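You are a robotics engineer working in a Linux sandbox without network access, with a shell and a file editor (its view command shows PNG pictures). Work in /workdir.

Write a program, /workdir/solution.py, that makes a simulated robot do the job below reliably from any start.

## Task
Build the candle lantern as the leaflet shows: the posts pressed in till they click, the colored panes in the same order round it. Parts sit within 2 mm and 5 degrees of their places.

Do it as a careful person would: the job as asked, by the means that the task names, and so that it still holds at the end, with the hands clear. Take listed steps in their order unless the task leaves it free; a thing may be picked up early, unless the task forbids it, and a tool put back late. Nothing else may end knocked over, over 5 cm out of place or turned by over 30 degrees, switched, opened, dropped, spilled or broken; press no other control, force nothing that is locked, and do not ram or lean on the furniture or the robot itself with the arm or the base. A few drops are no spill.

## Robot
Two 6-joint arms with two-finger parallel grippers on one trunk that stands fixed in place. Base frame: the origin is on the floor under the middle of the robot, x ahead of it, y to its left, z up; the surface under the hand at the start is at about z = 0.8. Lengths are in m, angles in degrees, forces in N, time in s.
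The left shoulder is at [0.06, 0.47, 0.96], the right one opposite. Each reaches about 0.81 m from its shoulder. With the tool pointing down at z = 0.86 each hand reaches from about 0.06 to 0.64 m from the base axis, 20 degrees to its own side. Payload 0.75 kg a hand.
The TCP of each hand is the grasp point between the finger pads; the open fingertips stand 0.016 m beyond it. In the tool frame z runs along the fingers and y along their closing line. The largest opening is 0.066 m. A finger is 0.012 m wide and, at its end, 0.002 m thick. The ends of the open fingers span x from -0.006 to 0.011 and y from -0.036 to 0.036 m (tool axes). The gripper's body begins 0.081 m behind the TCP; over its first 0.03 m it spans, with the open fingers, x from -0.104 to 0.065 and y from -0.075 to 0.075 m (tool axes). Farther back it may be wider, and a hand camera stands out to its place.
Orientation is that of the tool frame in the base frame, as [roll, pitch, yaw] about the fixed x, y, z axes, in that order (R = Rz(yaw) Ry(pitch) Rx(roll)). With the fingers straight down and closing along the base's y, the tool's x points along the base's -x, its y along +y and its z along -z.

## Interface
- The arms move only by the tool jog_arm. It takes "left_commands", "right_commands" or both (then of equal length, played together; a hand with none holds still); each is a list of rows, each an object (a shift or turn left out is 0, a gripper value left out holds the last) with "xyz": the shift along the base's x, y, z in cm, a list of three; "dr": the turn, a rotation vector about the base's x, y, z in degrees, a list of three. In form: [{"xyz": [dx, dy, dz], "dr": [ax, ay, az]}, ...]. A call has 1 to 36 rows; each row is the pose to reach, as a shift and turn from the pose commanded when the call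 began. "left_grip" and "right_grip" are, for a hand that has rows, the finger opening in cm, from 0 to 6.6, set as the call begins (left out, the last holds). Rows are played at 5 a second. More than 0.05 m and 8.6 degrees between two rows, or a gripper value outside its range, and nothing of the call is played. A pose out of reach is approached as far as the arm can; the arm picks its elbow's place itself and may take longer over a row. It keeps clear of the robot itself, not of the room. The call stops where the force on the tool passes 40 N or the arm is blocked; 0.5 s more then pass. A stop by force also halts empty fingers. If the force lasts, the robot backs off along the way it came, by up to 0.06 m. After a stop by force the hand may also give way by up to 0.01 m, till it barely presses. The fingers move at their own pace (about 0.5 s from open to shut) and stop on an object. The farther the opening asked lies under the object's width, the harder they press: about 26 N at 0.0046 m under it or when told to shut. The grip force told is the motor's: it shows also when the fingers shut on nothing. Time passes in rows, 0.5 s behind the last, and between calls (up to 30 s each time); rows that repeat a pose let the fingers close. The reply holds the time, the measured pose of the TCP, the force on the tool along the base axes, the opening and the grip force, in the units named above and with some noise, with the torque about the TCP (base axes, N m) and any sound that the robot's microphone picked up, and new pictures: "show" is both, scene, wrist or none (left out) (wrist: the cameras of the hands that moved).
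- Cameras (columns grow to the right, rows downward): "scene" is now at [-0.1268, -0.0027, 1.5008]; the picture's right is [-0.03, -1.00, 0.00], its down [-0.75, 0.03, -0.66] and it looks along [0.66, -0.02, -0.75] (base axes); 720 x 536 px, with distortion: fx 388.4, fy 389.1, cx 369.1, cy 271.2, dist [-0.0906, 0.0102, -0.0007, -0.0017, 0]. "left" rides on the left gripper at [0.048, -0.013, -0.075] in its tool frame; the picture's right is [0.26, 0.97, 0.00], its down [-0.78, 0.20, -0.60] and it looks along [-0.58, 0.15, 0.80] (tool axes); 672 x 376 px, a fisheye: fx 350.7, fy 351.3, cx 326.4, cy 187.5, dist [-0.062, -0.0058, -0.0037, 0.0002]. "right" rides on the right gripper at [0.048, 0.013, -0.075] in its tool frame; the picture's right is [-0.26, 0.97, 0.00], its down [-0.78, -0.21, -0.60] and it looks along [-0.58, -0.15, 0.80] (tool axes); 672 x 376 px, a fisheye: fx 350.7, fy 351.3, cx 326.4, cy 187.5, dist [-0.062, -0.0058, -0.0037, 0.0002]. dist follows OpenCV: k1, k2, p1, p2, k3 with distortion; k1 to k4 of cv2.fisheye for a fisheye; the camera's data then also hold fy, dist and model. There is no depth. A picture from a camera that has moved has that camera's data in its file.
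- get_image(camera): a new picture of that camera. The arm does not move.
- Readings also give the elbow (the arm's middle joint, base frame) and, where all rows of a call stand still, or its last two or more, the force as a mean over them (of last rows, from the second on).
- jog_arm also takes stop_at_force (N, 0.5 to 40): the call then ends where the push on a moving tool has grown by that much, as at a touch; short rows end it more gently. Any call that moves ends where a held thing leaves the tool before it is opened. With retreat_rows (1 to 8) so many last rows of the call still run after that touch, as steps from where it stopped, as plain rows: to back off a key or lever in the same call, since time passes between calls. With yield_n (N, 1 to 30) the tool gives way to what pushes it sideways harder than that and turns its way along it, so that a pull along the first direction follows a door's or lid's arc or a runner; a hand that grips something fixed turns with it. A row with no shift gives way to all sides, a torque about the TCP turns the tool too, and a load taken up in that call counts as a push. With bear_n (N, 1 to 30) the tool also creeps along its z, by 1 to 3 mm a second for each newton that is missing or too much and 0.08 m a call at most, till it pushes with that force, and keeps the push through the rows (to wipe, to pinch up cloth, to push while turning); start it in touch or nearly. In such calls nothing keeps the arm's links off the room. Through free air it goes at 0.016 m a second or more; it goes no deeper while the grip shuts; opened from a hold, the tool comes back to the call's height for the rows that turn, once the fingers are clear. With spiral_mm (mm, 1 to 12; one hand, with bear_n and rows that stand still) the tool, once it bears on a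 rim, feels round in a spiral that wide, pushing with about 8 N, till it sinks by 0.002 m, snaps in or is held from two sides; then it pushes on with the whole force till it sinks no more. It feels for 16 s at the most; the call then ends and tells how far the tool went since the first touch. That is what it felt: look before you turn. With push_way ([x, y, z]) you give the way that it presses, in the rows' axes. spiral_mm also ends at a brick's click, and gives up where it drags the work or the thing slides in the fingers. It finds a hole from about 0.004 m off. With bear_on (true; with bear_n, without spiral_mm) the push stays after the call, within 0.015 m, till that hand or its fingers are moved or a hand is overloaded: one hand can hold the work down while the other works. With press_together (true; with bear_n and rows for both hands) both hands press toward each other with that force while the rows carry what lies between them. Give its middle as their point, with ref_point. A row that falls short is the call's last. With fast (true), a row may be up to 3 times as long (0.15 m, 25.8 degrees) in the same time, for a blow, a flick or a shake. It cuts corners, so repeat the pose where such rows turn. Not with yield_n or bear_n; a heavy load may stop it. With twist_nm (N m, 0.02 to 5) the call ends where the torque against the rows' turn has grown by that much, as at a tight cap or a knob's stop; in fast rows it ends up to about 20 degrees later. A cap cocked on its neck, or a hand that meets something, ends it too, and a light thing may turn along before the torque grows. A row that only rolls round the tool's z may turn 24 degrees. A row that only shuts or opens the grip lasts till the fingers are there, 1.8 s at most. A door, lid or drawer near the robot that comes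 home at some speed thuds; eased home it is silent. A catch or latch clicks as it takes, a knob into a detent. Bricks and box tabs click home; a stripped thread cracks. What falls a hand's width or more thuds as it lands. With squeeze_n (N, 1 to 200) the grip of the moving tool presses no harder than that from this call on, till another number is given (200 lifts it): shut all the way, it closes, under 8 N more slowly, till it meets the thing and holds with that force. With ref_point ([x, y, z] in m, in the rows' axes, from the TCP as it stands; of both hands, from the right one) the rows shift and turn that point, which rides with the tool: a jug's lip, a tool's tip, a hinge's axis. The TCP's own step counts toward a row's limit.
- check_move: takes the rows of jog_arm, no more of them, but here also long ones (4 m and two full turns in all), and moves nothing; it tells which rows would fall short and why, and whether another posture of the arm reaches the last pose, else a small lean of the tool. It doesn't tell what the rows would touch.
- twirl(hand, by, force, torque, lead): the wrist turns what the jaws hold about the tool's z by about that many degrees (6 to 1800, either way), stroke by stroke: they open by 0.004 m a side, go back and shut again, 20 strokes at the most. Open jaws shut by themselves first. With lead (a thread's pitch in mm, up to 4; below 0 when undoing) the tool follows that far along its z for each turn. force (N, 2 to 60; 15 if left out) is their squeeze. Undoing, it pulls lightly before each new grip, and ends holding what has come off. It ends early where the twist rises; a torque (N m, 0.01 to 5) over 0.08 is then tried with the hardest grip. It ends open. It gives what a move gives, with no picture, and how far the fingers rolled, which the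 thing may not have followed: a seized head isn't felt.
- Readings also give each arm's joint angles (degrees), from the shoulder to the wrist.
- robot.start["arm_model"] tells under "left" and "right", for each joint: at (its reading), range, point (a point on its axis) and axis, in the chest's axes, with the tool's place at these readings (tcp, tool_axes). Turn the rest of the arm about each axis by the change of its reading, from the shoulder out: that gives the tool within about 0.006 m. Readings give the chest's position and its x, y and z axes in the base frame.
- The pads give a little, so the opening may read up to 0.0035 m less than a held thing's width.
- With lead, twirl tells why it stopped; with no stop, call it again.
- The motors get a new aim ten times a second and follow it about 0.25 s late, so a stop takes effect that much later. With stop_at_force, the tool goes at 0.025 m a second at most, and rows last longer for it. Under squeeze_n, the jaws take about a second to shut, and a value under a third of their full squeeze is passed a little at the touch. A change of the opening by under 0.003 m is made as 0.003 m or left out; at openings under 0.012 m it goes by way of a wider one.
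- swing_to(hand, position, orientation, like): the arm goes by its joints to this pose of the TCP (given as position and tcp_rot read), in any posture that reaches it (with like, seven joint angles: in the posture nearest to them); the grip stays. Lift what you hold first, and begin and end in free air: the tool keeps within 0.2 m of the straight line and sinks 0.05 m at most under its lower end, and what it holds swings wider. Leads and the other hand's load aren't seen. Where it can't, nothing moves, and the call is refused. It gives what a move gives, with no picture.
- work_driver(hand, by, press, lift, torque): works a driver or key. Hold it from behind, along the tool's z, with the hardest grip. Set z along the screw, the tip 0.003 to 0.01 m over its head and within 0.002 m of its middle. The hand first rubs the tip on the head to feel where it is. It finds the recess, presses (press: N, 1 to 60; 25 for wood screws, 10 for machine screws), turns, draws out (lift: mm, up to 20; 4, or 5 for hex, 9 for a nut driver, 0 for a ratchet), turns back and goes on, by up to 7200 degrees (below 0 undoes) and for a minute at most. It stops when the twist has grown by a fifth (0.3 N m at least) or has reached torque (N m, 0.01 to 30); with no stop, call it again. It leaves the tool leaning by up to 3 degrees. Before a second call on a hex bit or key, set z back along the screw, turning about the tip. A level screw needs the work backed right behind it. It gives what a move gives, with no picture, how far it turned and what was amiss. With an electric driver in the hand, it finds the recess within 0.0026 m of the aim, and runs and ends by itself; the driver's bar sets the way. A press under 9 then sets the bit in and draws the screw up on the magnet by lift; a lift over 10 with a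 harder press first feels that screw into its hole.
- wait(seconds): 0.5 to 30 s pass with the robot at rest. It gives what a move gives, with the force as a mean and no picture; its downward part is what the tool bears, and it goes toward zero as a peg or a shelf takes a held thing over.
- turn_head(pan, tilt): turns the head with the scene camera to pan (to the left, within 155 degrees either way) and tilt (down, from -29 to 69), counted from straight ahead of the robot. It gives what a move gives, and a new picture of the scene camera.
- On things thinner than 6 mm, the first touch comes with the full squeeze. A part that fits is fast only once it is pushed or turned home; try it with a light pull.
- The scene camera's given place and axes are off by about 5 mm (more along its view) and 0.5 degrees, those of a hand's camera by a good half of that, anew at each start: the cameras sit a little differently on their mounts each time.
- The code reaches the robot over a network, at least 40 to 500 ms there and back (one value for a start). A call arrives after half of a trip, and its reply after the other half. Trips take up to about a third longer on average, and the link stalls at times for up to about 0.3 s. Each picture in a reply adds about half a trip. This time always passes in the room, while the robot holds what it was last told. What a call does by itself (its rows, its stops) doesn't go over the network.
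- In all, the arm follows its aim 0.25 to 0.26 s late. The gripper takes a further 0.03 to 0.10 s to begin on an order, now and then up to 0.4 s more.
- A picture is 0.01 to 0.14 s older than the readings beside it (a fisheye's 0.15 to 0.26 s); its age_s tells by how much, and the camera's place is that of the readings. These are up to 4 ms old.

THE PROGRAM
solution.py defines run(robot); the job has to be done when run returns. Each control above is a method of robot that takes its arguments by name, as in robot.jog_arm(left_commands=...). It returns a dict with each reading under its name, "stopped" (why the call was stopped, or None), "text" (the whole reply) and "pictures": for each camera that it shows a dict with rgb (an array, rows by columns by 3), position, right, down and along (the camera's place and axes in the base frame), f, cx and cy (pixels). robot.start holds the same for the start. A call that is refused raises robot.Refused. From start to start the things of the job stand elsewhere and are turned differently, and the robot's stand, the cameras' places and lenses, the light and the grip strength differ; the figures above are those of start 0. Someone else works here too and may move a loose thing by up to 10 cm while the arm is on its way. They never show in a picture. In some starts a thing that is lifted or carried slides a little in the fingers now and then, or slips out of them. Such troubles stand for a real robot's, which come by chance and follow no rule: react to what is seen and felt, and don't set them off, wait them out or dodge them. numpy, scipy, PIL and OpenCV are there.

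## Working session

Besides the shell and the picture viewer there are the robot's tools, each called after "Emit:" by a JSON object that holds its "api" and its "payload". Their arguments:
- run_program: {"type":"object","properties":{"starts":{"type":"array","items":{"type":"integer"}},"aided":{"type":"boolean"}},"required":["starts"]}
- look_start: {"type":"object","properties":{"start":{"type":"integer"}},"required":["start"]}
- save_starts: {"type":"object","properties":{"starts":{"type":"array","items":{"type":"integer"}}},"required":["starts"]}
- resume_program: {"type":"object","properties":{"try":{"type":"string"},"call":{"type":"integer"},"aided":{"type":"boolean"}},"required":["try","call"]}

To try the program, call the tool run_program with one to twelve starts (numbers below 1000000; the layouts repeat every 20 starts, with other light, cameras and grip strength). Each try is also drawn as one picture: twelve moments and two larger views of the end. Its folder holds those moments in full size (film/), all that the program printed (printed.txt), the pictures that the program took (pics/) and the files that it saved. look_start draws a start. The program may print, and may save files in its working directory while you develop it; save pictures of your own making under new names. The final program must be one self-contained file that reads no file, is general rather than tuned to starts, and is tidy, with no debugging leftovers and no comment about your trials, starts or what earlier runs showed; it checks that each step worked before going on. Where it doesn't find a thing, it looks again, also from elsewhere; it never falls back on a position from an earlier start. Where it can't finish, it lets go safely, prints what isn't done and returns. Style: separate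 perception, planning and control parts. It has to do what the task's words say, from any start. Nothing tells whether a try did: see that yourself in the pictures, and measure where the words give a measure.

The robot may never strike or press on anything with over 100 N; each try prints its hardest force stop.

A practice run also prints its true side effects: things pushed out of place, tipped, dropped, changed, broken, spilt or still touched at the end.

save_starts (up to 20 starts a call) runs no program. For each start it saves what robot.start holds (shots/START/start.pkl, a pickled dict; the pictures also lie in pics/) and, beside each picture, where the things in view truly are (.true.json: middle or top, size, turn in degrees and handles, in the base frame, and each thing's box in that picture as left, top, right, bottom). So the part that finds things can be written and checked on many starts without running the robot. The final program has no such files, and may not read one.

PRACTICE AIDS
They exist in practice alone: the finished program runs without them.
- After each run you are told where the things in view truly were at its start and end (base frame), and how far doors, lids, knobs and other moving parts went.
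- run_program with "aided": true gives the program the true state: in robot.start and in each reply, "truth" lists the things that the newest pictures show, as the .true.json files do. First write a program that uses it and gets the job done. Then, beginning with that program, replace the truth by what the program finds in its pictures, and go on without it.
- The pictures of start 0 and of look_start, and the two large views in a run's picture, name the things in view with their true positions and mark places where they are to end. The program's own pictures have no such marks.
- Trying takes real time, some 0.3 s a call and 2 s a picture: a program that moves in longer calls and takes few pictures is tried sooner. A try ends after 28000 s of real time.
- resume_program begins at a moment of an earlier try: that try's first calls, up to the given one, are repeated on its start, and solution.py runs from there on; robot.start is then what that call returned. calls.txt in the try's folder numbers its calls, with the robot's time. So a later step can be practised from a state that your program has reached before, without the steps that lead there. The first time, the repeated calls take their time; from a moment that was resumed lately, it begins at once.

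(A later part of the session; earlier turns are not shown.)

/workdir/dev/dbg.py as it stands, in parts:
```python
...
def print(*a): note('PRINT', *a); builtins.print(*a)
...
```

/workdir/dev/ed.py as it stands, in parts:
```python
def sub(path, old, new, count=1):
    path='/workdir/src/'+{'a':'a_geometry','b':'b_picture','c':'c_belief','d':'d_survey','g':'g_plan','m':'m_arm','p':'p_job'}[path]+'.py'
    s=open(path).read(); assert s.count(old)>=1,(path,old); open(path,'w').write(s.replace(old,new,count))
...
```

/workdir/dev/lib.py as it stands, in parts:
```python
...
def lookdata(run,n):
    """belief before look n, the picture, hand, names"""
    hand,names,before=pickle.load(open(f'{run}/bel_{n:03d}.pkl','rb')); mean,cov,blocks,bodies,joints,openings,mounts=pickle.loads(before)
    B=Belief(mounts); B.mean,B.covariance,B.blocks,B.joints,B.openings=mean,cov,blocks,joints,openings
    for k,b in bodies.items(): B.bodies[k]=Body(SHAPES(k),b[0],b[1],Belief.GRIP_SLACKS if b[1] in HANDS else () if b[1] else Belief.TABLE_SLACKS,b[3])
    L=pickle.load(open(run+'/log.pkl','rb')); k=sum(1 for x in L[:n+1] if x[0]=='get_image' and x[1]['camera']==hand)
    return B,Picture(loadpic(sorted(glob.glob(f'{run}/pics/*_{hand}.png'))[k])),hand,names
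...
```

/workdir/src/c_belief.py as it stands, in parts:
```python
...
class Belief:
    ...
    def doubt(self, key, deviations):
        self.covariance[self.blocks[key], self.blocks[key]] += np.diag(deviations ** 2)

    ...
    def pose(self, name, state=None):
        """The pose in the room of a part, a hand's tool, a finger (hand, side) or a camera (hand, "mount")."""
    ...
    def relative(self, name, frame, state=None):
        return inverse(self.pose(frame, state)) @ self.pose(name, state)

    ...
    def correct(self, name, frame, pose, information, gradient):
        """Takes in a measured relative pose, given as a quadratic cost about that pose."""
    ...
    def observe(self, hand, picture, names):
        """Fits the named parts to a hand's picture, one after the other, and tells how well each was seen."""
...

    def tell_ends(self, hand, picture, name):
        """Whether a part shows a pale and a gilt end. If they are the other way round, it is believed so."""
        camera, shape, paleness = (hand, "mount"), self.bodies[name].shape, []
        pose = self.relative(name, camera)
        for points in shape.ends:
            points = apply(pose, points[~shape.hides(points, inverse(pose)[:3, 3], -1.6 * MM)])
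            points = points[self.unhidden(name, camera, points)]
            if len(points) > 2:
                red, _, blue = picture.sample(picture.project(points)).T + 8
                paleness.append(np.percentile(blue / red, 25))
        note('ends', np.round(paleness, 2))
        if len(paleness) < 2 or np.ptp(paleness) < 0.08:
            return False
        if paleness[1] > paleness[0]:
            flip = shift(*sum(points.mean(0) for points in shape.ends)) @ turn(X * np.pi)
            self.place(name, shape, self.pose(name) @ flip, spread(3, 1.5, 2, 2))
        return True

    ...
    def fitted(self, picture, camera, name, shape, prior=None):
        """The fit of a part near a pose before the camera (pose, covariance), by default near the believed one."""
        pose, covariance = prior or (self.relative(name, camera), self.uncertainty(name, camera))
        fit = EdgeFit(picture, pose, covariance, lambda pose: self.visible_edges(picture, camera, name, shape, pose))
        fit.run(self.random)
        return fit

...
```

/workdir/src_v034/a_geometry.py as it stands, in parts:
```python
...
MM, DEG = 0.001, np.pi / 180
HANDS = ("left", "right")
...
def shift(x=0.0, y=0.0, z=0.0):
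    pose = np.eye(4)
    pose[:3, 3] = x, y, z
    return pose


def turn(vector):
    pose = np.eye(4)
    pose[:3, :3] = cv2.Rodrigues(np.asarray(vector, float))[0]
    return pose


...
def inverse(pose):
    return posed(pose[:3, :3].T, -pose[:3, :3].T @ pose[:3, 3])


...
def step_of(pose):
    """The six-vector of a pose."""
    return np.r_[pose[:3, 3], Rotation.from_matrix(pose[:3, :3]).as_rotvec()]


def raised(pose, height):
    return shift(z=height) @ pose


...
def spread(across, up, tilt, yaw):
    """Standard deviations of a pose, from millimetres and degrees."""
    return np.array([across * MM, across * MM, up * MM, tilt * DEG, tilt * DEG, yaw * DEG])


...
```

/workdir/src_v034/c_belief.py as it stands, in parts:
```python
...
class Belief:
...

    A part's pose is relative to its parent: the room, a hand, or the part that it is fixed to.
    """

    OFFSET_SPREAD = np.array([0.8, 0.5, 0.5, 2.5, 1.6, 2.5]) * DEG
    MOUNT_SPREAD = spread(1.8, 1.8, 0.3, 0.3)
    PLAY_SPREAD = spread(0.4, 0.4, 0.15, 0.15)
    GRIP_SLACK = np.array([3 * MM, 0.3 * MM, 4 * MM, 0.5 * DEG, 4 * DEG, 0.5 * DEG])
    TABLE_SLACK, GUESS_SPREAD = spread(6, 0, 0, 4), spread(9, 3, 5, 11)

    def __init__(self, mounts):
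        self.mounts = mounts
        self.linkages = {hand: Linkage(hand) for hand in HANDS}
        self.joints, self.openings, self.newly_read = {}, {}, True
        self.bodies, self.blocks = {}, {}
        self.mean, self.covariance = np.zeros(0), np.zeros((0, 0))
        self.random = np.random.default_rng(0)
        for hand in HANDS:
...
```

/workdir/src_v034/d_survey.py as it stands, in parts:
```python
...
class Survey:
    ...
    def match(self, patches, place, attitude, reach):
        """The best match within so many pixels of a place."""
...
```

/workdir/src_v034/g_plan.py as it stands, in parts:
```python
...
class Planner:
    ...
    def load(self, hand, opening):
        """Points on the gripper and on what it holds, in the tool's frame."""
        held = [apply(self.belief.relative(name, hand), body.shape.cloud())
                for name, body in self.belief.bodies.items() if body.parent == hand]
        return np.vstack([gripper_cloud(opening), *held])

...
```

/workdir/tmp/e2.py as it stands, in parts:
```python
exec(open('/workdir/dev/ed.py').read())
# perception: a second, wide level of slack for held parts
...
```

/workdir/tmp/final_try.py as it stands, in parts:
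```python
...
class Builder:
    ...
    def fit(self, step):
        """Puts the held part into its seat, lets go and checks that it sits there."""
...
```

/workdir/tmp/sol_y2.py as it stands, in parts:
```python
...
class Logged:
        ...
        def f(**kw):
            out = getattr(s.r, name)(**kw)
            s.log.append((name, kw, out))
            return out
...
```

```bash
cd /workdir && export OMP_NUM_THREADS=1 && cp src_v034/c_belief.py src/c_belief.py && python3 - <<'E'
exec(open('dev/ed.py').read())
sub('c','''    TABLE_SLACK, GUESS_SPREAD = spread(6, 0, 0, 4), spread(9, 3, 5, 11)
''','''    SLIDE_SPREAD = np.array([6 * MM, 0.3 * MM, 4 * MM, 0.5 * DEG, 10 * DEG, 0.5 * DEG])
    SLIDES = np.arange(-12, 31, 6) * MM
    TABLE_SLACK, GUESS_SPREAD = spread(6, 0, 0, 4), spread(9, 3, 5, 11)
''')
sub('c','''    def tell_ends(self''','''    def follow_slide(self, hand, picture, name):
        """Fits a held part wherever it may have slid to between the pads. Tells whether it is clearly seen."""
        camera, shape = (hand, "mount"), self.bodies[name].shape
        believed, covariance = self.fitted(picture, camera, name, shape), self.covariance.copy()
        self.doubt(name, self.SLIDE_SPREAD)
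        view, uncertainty = inverse(self.pose(camera)), self.uncertainty(name, camera)
        best = max((self.fitted(picture, camera, name, shape, (view @ raised(self.pose(name), -way), uncertainty))
                    for way in self.SLIDES), key=lambda fit: fit.sighting.evidence)
        self.last = believed, best
        if best.sighting.clear and best.sighting.evidence > believed.sighting.evidence + 8:
            self.doubt(name, self.SLIDE_SPREAD * (3, 0, 5, 0, 1, 0))
        else:
            self.covariance, best = covariance, believed
        if best.sighting.clear:
            self.correct(name, camera, best.pose, best.information, best.gradient)
        return best.sighting.clear

    def tell_ends(self''')
E
sed -i 's/Belief.GRIP_SLACKS if b\[1\] in HANDS else () if b\[1\] else Belief.TABLE_SLACKS/Belief.GRIP_SLACK if b[1] in HANDS else None if b[1] else Belief.TABLE_SLACK/' dev/lib.py
cat > dev/slip.py <<'E'
"""offline: the belief about a held part is put wrong as by a slip; does the look find it again? saves all hypothesis fits"""
exec(open('/workdir/dev/lib.py').read())
import re, copy, collections
def note(*a): pass
out, kinds, runs = sys.argv[1], sys.argv[2].split(','), sys.argv[3:]
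rng = np.random.default_rng(0); res = []
for run in runs:
    name = None; want = None
    for l in open(run + '/out.txt'):
        m = re.match(r'hold (.*?) \[', l)
        if m: name = m[1]
        if l.startswith('held'): want = name
        if l.startswith('stroke'): name = None
        m = re.match(r'  look (\d+) (\w+) (.*)', l)
        if m and want and want in m[3]:
            kind = want.split()[-1]; n = want; want = None
            if kind not in kinds: continue
            B, pic, hand, names = lookdata(run, int(m[1]))
            if B.bodies[n].parent not in HANDS: continue
            holder = B.bodies[n].parent
            B.observe(hand, pic, ['plinth'])
            G = copy.deepcopy(B); G.observe(hand, pic, [n]); good = G.relative(n, holder)
            for size, angle in ((0, 0), (10, 6), (20, 14), (27, 20)):
                C = copy.deepcopy(B); down = -B.pose(holder)[2, :3] * (1, 0, 1)
                a = angle * rng.choice([-1, 1]) * DEG * (1 if kind in ('pane', 'top') else .4)
                size *= {'pane': 1, 'post': 1, 'candle': .5, 'top': .3}[kind]
                C.bodies[n].pose = inverse(shift(*down * size * MM) @ turn(Y * a)) @ C.bodies[n].pose
                cam = (hand, 'mount'); shape = C.bodies[n].shape; truth = G.relative(n, cam)
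                t0 = time.process_time(); fits = [C.fitted(pic, cam, n, shape)]
                C.doubt(n, C.SLIDE_SPREAD); view, U = inverse(C.pose(cam)), C.uncertainty(n, cam)
                fits += [C.fitted(pic, cam, n, shape, (view @ raised(C.pose(n), -w), U)) for w in C.SLIDES]
                res.append((run, int(m[1]), kind, angle, [(f.sighting.points, f.sighting.match, *(step_of(inverse(truth) @ f.pose) / [MM, MM, MM, DEG, DEG, DEG])) for f in fits], time.process_time() - t0))
pickle.dump(res, open(out, 'wb'))
E
(python3 dev/slip.py tmp/sa.pkl candle,post,pane,top runs/027_start6[0-8] runs/034_start1003 > tmp/sa.txt 2>&1 &) ; time python3 dev/slip.py tmp/sb.pkl candle,post,pane,top runs/027_start7[0478] runs/034_start101[02]; sleep 20; cat tmp/sa.txt
```

```text
real	8m14.547s
user	8m5.830s
sys	0m3.803s
```

```bash
cd /workdir && export OMP_NUM_THREADS=1 && cat > dev/slip2.py <<'E'
import pickle,numpy as np,collections,sys
np.set_printoptions(linewidth=200,suppress=True,precision=2)
res=sum((pickle.load(open(f,'rb')) for f in sys.argv[1:]),[])
def err(f,kind):
    f=np.array(f); e=np.linalg.norm(f[2:5]); return e
def rules():
    ev=lambda f:f[0]*(2*f[1]-1)
    for th in (4,8): yield f'evid+{th}', lambda F,th=th:(lambda b:b if b[1]>.66 and ev(b)>ev(F[0])+th else F[0])(max(F[1:],key=ev))
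    for k in (2,3,5):
      e2=lambda f,k=k:f[0]*(f[1]-k*(1-f[1]))
      for th in (4,8): yield f'ev{k}+{th}', lambda F,th=th,e2=e2:(lambda b:b if b[1]>.66 and e2(b)>e2(F[0])+th else F[0])(max(F[1:],key=e2))
    for th in (.02,.04): yield f'match+{th}', lambda F,th=th:(lambda b:b if b[1]>.66 and b[1]>F[0][1]+th else F[0])(max(F[1:],key=lambda f:f[1]*(f[0]>=25)))
    yield 'oracle', lambda F:min(F,key=lambda f:err(f,''))
for name,rule in rules():
    T=collections.defaultdict(lambda:[0,0])
    for run,n,kind,angle,F,t in res:
        f=rule(F); T[kind,angle][1]+=1; T[kind,angle][0]+=err(f,kind)>4 or f[1]<=.66
    print(name.ljust(11),' | '.join(k+' '+' '.join(str(int(T[k,a][0])) for a in (0,6,14,20))+' /%d'%T[k,0][1] for k in ('candle','post','pane','top')))
print('cpu',np.mean([r[-1] for r in res]))
E
ls tmp/s[ab].pkl; python3 dev/slip2.py tmp/sa.pkl tmp/sb.pkl
```

```text
tmp/sa.pkl
tmp/sb.pkl
evid+4      candle 0 0 0 0 /12 | post 4 5 1 3 /48 | pane 3 4 5 4 /48 | top 0 0 0 0 /12
evid+8      candle 0 0 0 0 /12 | post 1 6 1 3 /48 | pane 3 4 5 4 /48 | top 0 0 0 0 /12
ev2+4       candle 0 0 0 0 /12 | post 1 4 0 4 /48 | pane 3 4 5 4 /48 | top 0 0 0 0 /12
ev2+8       candle 0 0 0 0 /12 | post 1 5 0 4 /48 | pane 2 4 5 4 /48 | top 0 0 0 0 /12
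ev3+4       candle 0 0 0 0 /12 | post 1 4 2 4 /48 | pane 3 4 5 4 /48 | top 0 0 0 0 /12
ev3+8       candle 0 0 0 0 /12 | post 1 4 2 4 /48 | pane 2 4 5 4 /48 | top 0 0 0 0 /12
ev5+4       candle 0 0 0 0 /12 | post 3 4 5 5 /48 | pane 3 4 5 4 /48 | top 0 0 0 0 /12
ev5+8       candle 0 0 0 0 /12 | post 3 4 5 5 /48 | pane 3 4 5 4 /48 | top 0 0 0 0 /12
match+0.02  candle 0 0 0 0 /12 | post 3 5 6 5 /48 | pane 3 4 5 4 /48 | top 0 0 0 0 /12
match+0.04  candle 0 0 0 0 /12 | post 1 6 6 5 /48 | pane 2 4 5 4 /48 | top 0 0 0 0 /12
oracle      candle 0 0 0 0 /12 | post 0 0 0 0 /48 | pane 1 3 4 4 /48 | top 0 0 0 0 /12
cpu 1.824116424864583
```

```bash
cd /workdir && export OMP_NUM_THREADS=1 && cat > dev/slip3.py <<'E'
import pickle,numpy as np,collections,sys
np.set_printoptions(linewidth=200,suppress=True,precision=1)
res=sum((pickle.load(open(f,'rb')) for f in sys.argv[1:]),[])
ev=lambda f:f[0]*(3*f[1]-2)
for run,n,kind,angle,F,t in res:
    b=max(F[1:],key=ev); f=b if b[1]>.66 and ev(b)>ev(F[0])+8 else F[0]
    if np.linalg.norm(f[2:5])>4 or f[1]<=.66:
        o=min(F,key=lambda f:np.linalg.norm(f[2:5]))
        print(run[5:],n,kind,angle,'chosen %d/%.2f'%f[:2],np.array(f[2:]),'nearest %d/%.2f'%o[:2],np.array(o[2:]))
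E
python3 dev/slip3.py tmp/sa.pkl tmp/sb.pkl
```

```text
027_start61 338 pane 6 chosen 70/0.89 [-8.1 -0.   8.4  0.   6.   0.1] nearest 68/0.87 [-3.6 -0.3  6.6  0.2  3.9  0.5]
027_start61 338 pane 14 chosen 88/0.91 [12.7 -0.1  3.5 -0.1 -7.5 -0.2] nearest 88/0.91 [12.7 -0.1  3.5 -0.1 -7.5 -0.2]
027_start61 338 pane 20 chosen 84/0.86 [ 23.   -0.1  11.5  -0.1 -22.   -0.2] nearest 71/0.85 [11.8 -0.  -1.4 -0.  -8.6 -0.1]
027_start61 422 pane 0 chosen 74/0.97 [-11.5  -0.2  -9.1  -0.1   5.7  -0. ] nearest 74/0.92 [ 5.  -0.1 -1.5 -0.3 -1.3  0.1]
027_start61 422 pane 6 chosen 81/0.98 [-11.3  -0.4 -14.8  -0.4   9.9   0.1] nearest 71/0.89 [-6.4 -0.2 -0.9 -0.1  2.5 -0. ]
027_start61 422 pane 14 chosen 60/0.98 [ 32.6   0.7  30.9   0.2 -13.9   0.5] nearest 75/0.89 [ 5.4  0.1 -4.7  0.1 -2.1  0.1]
027_start61 422 pane 20 chosen 72/0.99 [ 35.1   0.8  22.8   0.2 -15.3   0.5] nearest 54/0.89 [ 15.3   0.4  14.7   0.4 -15.1   0.1]
027_start68 113 post 0 chosen 80/0.93 [-1.2 -1.3 -8.1 -0.2  0.5 -0.3] nearest 74/0.91 [-0. -0. -0. -0. -0. -0.]
027_start68 113 post 6 chosen 63/0.98 [-0.3 -0.4  9.7 -0.2  0.3 -0.2] nearest 69/0.91 [-1.1 -1.1 -0.4 -0.1  0.5 -0.3]
027_start68 113 post 20 chosen 63/0.98 [-0.3 -0.4  9.8 -0.1  0.2 -0.2] nearest 68/0.96 [-1.5 -1.7  1.  -0.   0.4 -0.2]
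027_start68 415 pane 6 chosen 82/0.98 [ 7.8 -0.1  7.6 -0.1 -6.3  0.1] nearest 82/0.98 [-1.6  0.1  2.8 -0.1 -2.3  0. ]
027_start68 415 pane 14 chosen 87/0.98 [-3.6  0.3  4.6  0.  -0.7  0. ] nearest 87/0.97 [-3.2  0.2  2.8  0.1  1.1 -0. ]
027_start68 415 pane 20 chosen 89/0.94 [-12.5   0.7  11.4   0.6  10.5  -0. ] nearest 87/0.93 [-8.   0.5  4.   0.4  6.9 -0. ]
034_start1003 312 pane 14 chosen 87/0.92 [-2.6 -0.4  3.6 -0.1 -1.   0. ] nearest 87/0.92 [-2.6 -0.4  3.6 -0.1 -1.   0. ]
027_start70 169 post 6 chosen 119/0.98 [-3.5  2.3  1.  -0.2 -0.3  0.1] nearest 108/0.97 [-0.3  0.2  0.2 -0.  -0.  -0. ]
027_start70 169 post 20 chosen 119/0.98 [-3.5  2.3  1.1 -0.1 -0.2  0. ] nearest 115/0.97 [-1.9  1.3  0.7 -0.  -0.   0. ]
027_start74 195 post 6 chosen 28/0.89 [ 0.7  0.8  9.1  2.4 -0.1  0.1] nearest 36/0.86 [ 0.1 -0.6  0.1 -2.1  0.   0.4]
027_start77 126 post 20 chosen 68/1.00 [ 0.7 -0.6  9.  -0.1 -0.4 -0.1] nearest 72/0.97 [ 1.3 -0.9  0.8 -0.1 -0.5  0. ]
027_start78 301 pane 0 chosen 67/0.91 [ 2.5 -0.  12.8 -0.1 -0.4 -0. ] nearest 65/0.82 [-0. -0. -0. -0.  0. -0.]
027_start78 301 pane 6 chosen 67/0.88 [ -9.7  -0.3 -10.   -0.3   7.4  -0.1] nearest 69/0.83 [-7.3  0.  -1.7 -0.1  7.  -0. ]
027_start78 301 pane 14 chosen 72/0.89 [-17.5  -0.4  -6.8  -0.5  16.5  -0.1] nearest 68/0.84 [-2.1  0.  -3.3 -0.1  5.  -0. ]
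027_start78 301 pane 20 chosen 72/0.89 [-8.9 -0.4 12.2 -0.5 13.2 -0. ] nearest 72/0.83 [-2.7  0.1  4.  -0.1  8.3  0. ]
034_start1012 148 post 20 chosen 93/0.91 [ 0.3 -0.2  9.8 -0.  -0.7 -0.3] nearest 92/0.91 [ 0.  -0.2  0.1 -0.  -0.  -0.1]
034_start1012 214 post 6 chosen 60/0.90 [ 0.5  0.5  9.4  0.1 -0.2 -0. ] nearest 67/0.85 [ 0.6  0.8  0.2 -0.   0.  -0. ]
```

```bash
cd /workdir && export OMP_NUM_THREADS=1 && cat > dev/slip.py <<'E'
"""offline: the belief about a held part is put wrong as by a slip; joint side+own hypotheses; saves all outcomes"""
exec(open('/workdir/dev/lib.py').read())
import re, copy, collections
def note(*a): pass
out, kinds, runs = sys.argv[1], sys.argv[2].split(','), sys.argv[3:]
rng = np.random.default_rng(0); res = []
def trial(C, pics, n, way):
    C = copy.deepcopy(C); body = C.bodies[n]
    if way is not None:
        C.mean[C.blocks[n]][:3] -= way * C.pose(body.parent)[2, :3] * (1, 0, 1); C.doubt(n, C.SLIDE_SPREAD)
    S = []
    for hand, pic in pics + pics[:1]:
        f = C.fitted(pic, (hand, 'mount'), n, body.shape); S += [f.sighting.points, f.sighting.match]
        if f.sighting and len(S) < 6: C.correct(n, (hand, 'mount'), f.pose, f.information, f.gradient)
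    return C, S
for run in runs:
    name = None; want = None; looks = []
    for l in open(run + '/out.txt'):
        m = re.match(r'hold (.*?) \[', l)
        if m: name = m[1]
        if l.startswith('held'): want = name; looks = []
        if l.startswith('stroke'): name = None
        m = re.match(r'  look (\d+) (\w+) (.*)', l)
        if m and want and want in m[3]:
            looks.append(int(m[1]))
            if len(looks) < 3: continue
            kind = want.split()[-1]; n = want; want = None
            if kind not in kinds: continue
            B, pic, hand, names = lookdata(run, looks[0])
            B1, p1, h1, _ = lookdata(run, looks[1]); B2, p2, h2, _ = lookdata(run, looks[2])
            holder = B.bodies[n].parent
            if holder not in HANDS or h2 != holder or h1 == holder: continue
            B.observe(hand, pic, ['plinth']); B.joints, B.openings, B.newly_read = B1.joints, B1.openings, True
            B.observe(h1, p1, ['plinth']); pics = [(h1, p1), (h2, p2)]
            B2.observe(h2, p2, [n]); good = B2.relative(n, holder)
            for size, angle in ((0, 0), (10, 6), (20, 14)):
                C = copy.deepcopy(B); down = -B.pose(holder)[2, :3] * (1, 0, 1)
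                a = angle * rng.choice([-1, 1]) * DEG * (1 if kind in ('pane', 'top') else .4)
                size *= {'pane': 1, 'post': 1, 'candle': .5, 'top': .3}[kind]
                C.bodies[n].pose = inverse(shift(*down * size * MM) @ turn(Y * a)) @ C.bodies[n].pose
                t0 = time.process_time(); F = []
                for way in (None, *C.SLIDES):
                    D, S = trial(C, pics, n, way); F.append(S + list(step_of(inverse(good) @ D.relative(n, holder)) / [MM, MM, MM, DEG, DEG, DEG]))
                res.append((run, looks[1], kind, angle, np.array(F), time.process_time() - t0))
pickle.dump(res, open(out, 'wb'))
E
(python3 dev/slip.py tmp/sa.pkl post,pane runs/027_start6[0-8] runs/034_start1003 > tmp/sa.txt 2>&1 &) ; time python3 dev/slip.py tmp/sb.pkl post,pane runs/027_start7[0478] runs/034_start101[02]; sleep 20; cat tmp/sa.txt
```

```text
Still running in the background as job /tmp/bash_jobs.1000/ccb684f1c7c0 (pid 12250).
```

```bash
cd /workdir && export OMP_NUM_THREADS=1 && sleep 15; pgrep -f slip.py; cat tmp/sa.txt; ls -l tmp/s[ab].pkl; cat > dev/slip2.py <<'E'
import pickle,numpy as np,collections,sys
np.set_printoptions(linewidth=200,suppress=True,precision=1)
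res=sum((pickle.load(open(f,'rb')) for f in sys.argv[1:]),[])
def score(F,k,w,which):
    side=F[:,4]*(F[:,5]-k*(1-F[:,5])); own=F[:,2]*(F[:,3]-k*(1-F[:,3]))
    return side+w*own if which=='ev' else 100*(F[:,5]*(F[:,4]>=25)+w*F[:,3])
def choose(F,k,w,which,th):
    s=score(F,k,w,which); s[0]+=th; return F[s.argmax()]
bad=lambda f:np.linalg.norm(f[6:9])>4
for which,k,w,th in [('ev',k,w,th) for k in (1,2,4) for w in (0,.5,1) for th in (8,16)]+[('m',0,w,th) for w in (0,1,2) for th in (3,6,10)]:
    T=collections.defaultdict(lambda:[0,0])
    for run,n,kind,angle,F,t in res:
        f=choose(F,k,w,which,th); T[kind,angle][1]+=1; T[kind,angle][0]+=bad(f)
    print(which,k,w,th,' | '.join(k+' '+' '.join(str(int(T[k,a][0])) for a in (0,6,14))+' /%d'%T[k,0][1] for k in ('post','pane')))
T=collections.Counter()
for run,n,kind,angle,F,t in res: T[kind,angle]+=all(bad(f) for f in F)
print('oracle',T,'cpu',np.mean([r[-1] for r in res]))
E
python3 dev/slip2.py tmp/sa.pkl tmp/sb.pkl
```

```text
12254
-rw-r--r-- 1 agent agent 284122 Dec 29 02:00 tmp/sa.pkl
-rw-r--r-- 1 agent agent 130606 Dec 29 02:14 tmp/sb.pklTraceback (most recent call last):
  File "/workdir/dev/slip2.py", line 13, in <module>
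    f=choose(F,k,w,which,th); T[kind,angle][1]+=1; T[kind,angle][0]+=bad(f)
  File "/workdir/dev/slip2.py", line 8, in choose
    s=score(F,k,w,which); s[0]+=th; return F[s.argmax()]
  File "/workdir/dev/slip2.py", line 5, in score
    side=F[:,4]*(F[:,5]-k*(1-F[:,5])); own=F[:,2]*(F[:,3]-k*(1-F[:,3]))
         ~^^^^^
TypeError: list indices must be integers or slices, not tuple
```

```bash
cd /workdir && export OMP_NUM_THREADS=1 && while pgrep -f dev/slip.py >/dev/null; do sleep 5; done; python3 dev/slip2.py tmp/sa.pkl tmp/sb.pkl
```

```text
ev 1 0 8 post 3 14 4 /47 | pane 3 4 5 /48
ev 1 0 16 post 0 24 4 /47 | pane 3 5 6 /48
ev 1 0.5 8 post 0 0 0 /47 | pane 1 1 4 /48
ev 1 0.5 16 post 0 0 0 /47 | pane 1 1 4 /48
ev 1 1 8 post 0 2 1 /47 | pane 1 1 3 /48
ev 1 1 16 post 0 2 1 /47 | pane 1 1 3 /48
ev 2 0 8 post 0 10 4 /47 | pane 3 3 5 /48
ev 2 0 16 post 0 14 4 /47 | pane 3 4 5 /48
ev 2 0.5 8 post 0 0 0 /47 | pane 1 1 4 /48
ev 2 0.5 16 post 0 0 0 /47 | pane 1 1 4 /48
ev 2 1 8 post 0 0 0 /47 | pane 1 1 3 /48
ev 2 1 16 post 0 0 0 /47 | pane 1 1 3 /48
ev 4 0 8 post 1 6 5 /47 | pane 2 3 5 /48
ev 4 0 16 post 1 10 5 /47 | pane 3 4 5 /48
ev 4 0.5 8 post 0 0 0 /47 | pane 1 1 4 /48
ev 4 0.5 16 post 0 0 0 /47 | pane 1 1 4 /48
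ev 4 1 8 post 0 0 0 /47 | pane 1 1 3 /48
ev 4 1 16 post 0 0 0 /47 | pane 1 1 3 /48
m 0 0 3 post 2 11 8 /47 | pane 1 3 4 /48
m 0 0 6 post 2 15 8 /47 | pane 2 5 4 /48
m 0 0 10 post 1 23 11 /47 | pane 2 6 6 /48
m 0 1 3 post 1 2 1 /47 | pane 1 1 3 /48
m 0 1 6 post 1 2 1 /47 | pane 1 1 3 /48
m 0 1 10 post 1 2 1 /47 | pane 1 1 3 /48
m 0 2 3 post 1 2 1 /47 | pane 1 1 3 /48
m 0 2 6 post 1 2 1 /47 | pane 1 1 3 /48
m 0 2 10 post 1 2 1 /47 | pane 1 1 3 /48
oracle Counter({('pane', 14): 2, ('pane', 0): 1, ('pane', 6): 1, ('post', 0): 0, ('post', 6): 0, ('post', 14): 0}) cpu 4.794421494852631
```

```bash
cd /workdir && export OMP_NUM_THREADS=1 && cat > dev/slip3.py <<'E'
import pickle,numpy as np,collections,sys
np.set_printoptions(linewidth=200,suppress=True,precision=2)
res=sum((pickle.load(open(f,'rb')) for f in sys.argv[1:]),[])
G=collections.defaultdict(list)
for run,n,kind,angle,F,t in res:
    s=sum(F[:,i]*(2*F[:,i+1]-1) for i in (0,2,4)); gain=s[1:].max()-s[0]; G[kind,angle].append(gain); s[0]+=25; f=F[s.argmax()]
    if np.linalg.norm(f[6:9])>4 or min(f[3],f[5])<.66: print(run[5:],n,kind,angle,s.argmax(),'gain %.0f'%gain,f[:6],f[6:].round(1),'| believed',F[0,:6])
for k,v in G.items(): print(k,np.percentile(v,[0,5,25,50,75,95,100]))
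E
python3 dev/slip3.py tmp/sa.pkl tmp/sb.pkl
```

```text
027_start67 448 pane 0 5 gain 45 [ 75.     0.87 103.     0.84  74.     0.86] [-0.7  0.3  4.1 -0.4 -0.6 -0.3] | believed [71.    0.79 99.    0.76 71.    0.8 ]
027_start67 448 pane 6 7 gain 213 [ 74.     0.84 102.     0.86  75.     0.88] [-0.7  0.3  4.  -0.3 -0.6 -0.2] | believed [66.    0.44 88.    0.41 66.    0.44]
027_start67 448 pane 14 5 gain 203 [ 74.     0.85 103.     0.86  74.     0.88] [-0.7  0.4  4.4 -0.4 -0.7 -0.2] | believed [58.    0.36 77.    0.56 59.    0.39]
034_start1003 314 pane 14 4 gain 169 [ 88.     0.98 100.     0.84  88.     0.94] [-0.2 -0.4  6.9 -0.3 -0.2  0.1] | believed [ 90.     0.6  113.     0.54  90.     0.69]
027_start77 128 post 14 7 gain 319 [ 29.     0.83 220.     0.86  38.     0.66] [-0.4  0.   0.4  0.2 -0.1 -0.3] | believed [ 30.     0.53 320.     0.29  30.     0.5 ]
027_start78 303 pane 14 3 gain 80 [ 70.     0.86 105.     0.77  67.     0.9 ] [-3.   0.4  4.   0.8  3.4  0. ] | believed [ 78.     0.82 104.     0.38  78.     0.86]
('post', 0) [-31.   -4.9  12.   26.   49.   84.4 226. ]
('post', 6) [128.  137.  193.  213.  248.  295.9 353. ]
('post', 14) [184.  239.1 270.5 300.  347.  392.4 417. ]
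('pane', 0) [-20.    -3.55   6.75  12.5   34.5  115.85 229.  ]
('pane', 6) [108.   116.   228.25 305.5  404.75 465.6  479.  ]
('pane', 14) [ 80.   180.9  296.25 363.5  427.   468.   524.  ]
```

```bash
cd /workdir && export OMP_NUM_THREADS=1 && cat > dev/slip3.py <<'E'
import pickle,numpy as np,collections,sys
np.set_printoptions(linewidth=200,suppress=True,precision=2)
res=sum((pickle.load(open(f,'rb')) for f in sys.argv[1:]),[])
for label,sel in (('all',slice(1,None)),('0..30',slice(3,None)),('-6,6,18,30',slice(2,None,2)),('-12,0,12,24',slice(1,None,2))):
  G=collections.defaultdict(list)
  for run,n,kind,angle,F,t in res:
    F=F[sel]; s=sum(F[:,i]*(2*F[:,i+1]-1) for i in (0,2,4)); f=F[s.argmax()]; G[kind,angle].append(np.linalg.norm(f[6:9]))
  print(label)
  for k,v in G.items(): print('  ',k,np.percentile(v,[50,90]),np.sort(v)[-4:])
E
python3 dev/slip3.py tmp/sa.pkl tmp/sb.pkl
```

```text
all
   ('post', 0) [0.23 1.2 ] [1.82 1.86 2.02 3.48]
   ('post', 6) [0.19 0.94] [1.13 1.22 1.3  2.21]
   ('post', 14) [0.21 0.68] [0.82 1.15 1.24 2.  ]
   ('pane', 0) [0.58 1.93] [2.42 3.96 4.17 8.11]
   ('pane', 6) [0.57 1.71] [2.17 2.43 3.89 4.06]
   ('pane', 14) [0.62 2.65] [3.83 4.44 4.99 6.94]
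0..30
   ('post', 0) [0.22 1.16] [1.3  1.82 2.45 3.13]
   ('post', 6) [0.18 0.86] [1.13 1.22 1.3  2.21]
   ('post', 14) [0.21 0.68] [0.82 1.15 1.24 2.  ]
   ('pane', 0) [0.61 2.09] [2.98 4.17 4.21 8.11]
   ('pane', 6) [0.57 1.61] [2.17 2.43 4.06 4.08]
   ('pane', 14) [0.62 2.65] [3.89 4.44 4.99 6.94]
-6,6,18,30
   ('post', 0) [0.19 0.69] [1.28 1.3  2.45 3.48]
   ('post', 6) [0.22 0.79] [1.05 1.22 1.3  2.21]
   ('post', 14) [0.21 1.18] [1.27 1.56 2.   4.48]
   ('pane', 0) [0.6  2.25] [2.64 4.08 4.21 8.11]
   ('pane', 6) [0.6  2.11] [2.43 3.9  4.54 5.24]
   ('pane', 14) [0.61 2.65] [ 3.83  4.26  6.94 22.59]
-12,0,12,24
   ('post', 0) [0.21 1.46] [1.86 2.02 2.73 3.44]
   ('post', 6) [0.18 1.39] [2.03 4.38 4.86 6.06]
   ('post', 14) [0.21 0.71] [ 1.79  2.    5.46 27.04]
   ('pane', 0) [0.58 1.93] [2.22 2.62 3.96 4.17]
   ('pane', 6) [0.53 1.89] [2.49 2.56 3.89 4.06]
   ('pane', 14) [0.6 3. ] [ 4.44  4.99  6.53 37.9 ]
```

```bash
cd /workdir && export OMP_NUM_THREADS=1 && cat > dev/slip3.py <<'E'
import pickle,numpy as np,collections,sys
np.set_printoptions(linewidth=200,suppress=True,precision=2)
res=sum((pickle.load(open(f,'rb')) for f in sys.argv[1:]),[])
for label,idx,th in (('2s+o',(0,0,2),60),('s+o',(0,2),40),('s+o',(0,2),60),('s+o+s',(0,2,4),60)):
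  G=collections.defaultdict(list)
  for run,n,kind,angle,F,t in res:
    s=sum(F[:,i]*(2*F[:,i+1]-1) for i in idx); s[0]+=th; f=F[s.argmax()]; G[kind,angle].append(np.linalg.norm(f[6:9]))
  print(label,th)
  for k,v in G.items(): print('  ',k,np.percentile(v,[50,90]),np.sort(v)[-4:])
E
python3 dev/slip3.py tmp/sa.pkl tmp/sb.pkl
```

```text
2s+o 60
   ('post', 0) [0.06 0.38] [0.65 0.7  0.8  2.03]
   ('post', 6) [0.18 0.97] [ 1.22  1.3   2.21 12.44]
   ('post', 14) [0.21 0.68] [0.82 1.15 1.24 2.  ]
   ('pane', 0) [0.28 1.36] [2.4  2.42 3.99 4.97]
   ('pane', 6) [0.56 1.71] [2.15 2.43 3.89 4.31]
   ('pane', 14) [0.55 2.65] [3.83 4.44 4.99 6.94]
s+o 40
   ('post', 0) [0.08 0.39] [0.62 0.7  0.8  2.02]
   ('post', 6) [0.22 1.17] [ 1.3   2.21  9.9  12.44]
   ('post', 14) [0.21 0.68] [0.82 1.15 1.24 2.  ]
   ('pane', 0) [0.26 1.79] [2.4  2.42 3.96 4.97]
   ('pane', 6) [0.57 1.61] [2.15 2.43 3.89 4.31]
   ('pane', 14) [0.57 2.65] [3.83 4.44 4.99 6.94]
s+o 60
   ('post', 0) [0.06 0.32] [0.68 0.7  0.8  2.02]
   ('post', 6) [0.22 1.17] [ 1.3   2.21  9.9  12.44]
   ('post', 14) [0.21 0.68] [0.82 1.15 1.24 2.  ]
   ('pane', 0) [0.26 1.79] [2.4  2.42 3.96 4.97]
   ('pane', 6) [0.57 1.61] [2.15 2.43 3.89 4.31]
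   ('pane', 14) [0.57 2.65] [3.83 4.44 4.99 6.94]
s+o+s 60
   ('post', 0) [0.06 0.32] [0.46 0.7  0.8  2.02]
   ('post', 6) [0.19 0.94] [1.13 1.22 1.3  2.21]
   ('post', 14) [0.21 0.68] [0.82 1.15 1.24 2.  ]
   ('pane', 0) [0.28 1.45] [2.4  2.42 3.96 4.97]
   ('pane', 6) [0.57 1.71] [2.17 2.43 3.89 4.06]
   ('pane', 14) [0.62 2.65] [3.83 4.44 4.99 6.94]
```

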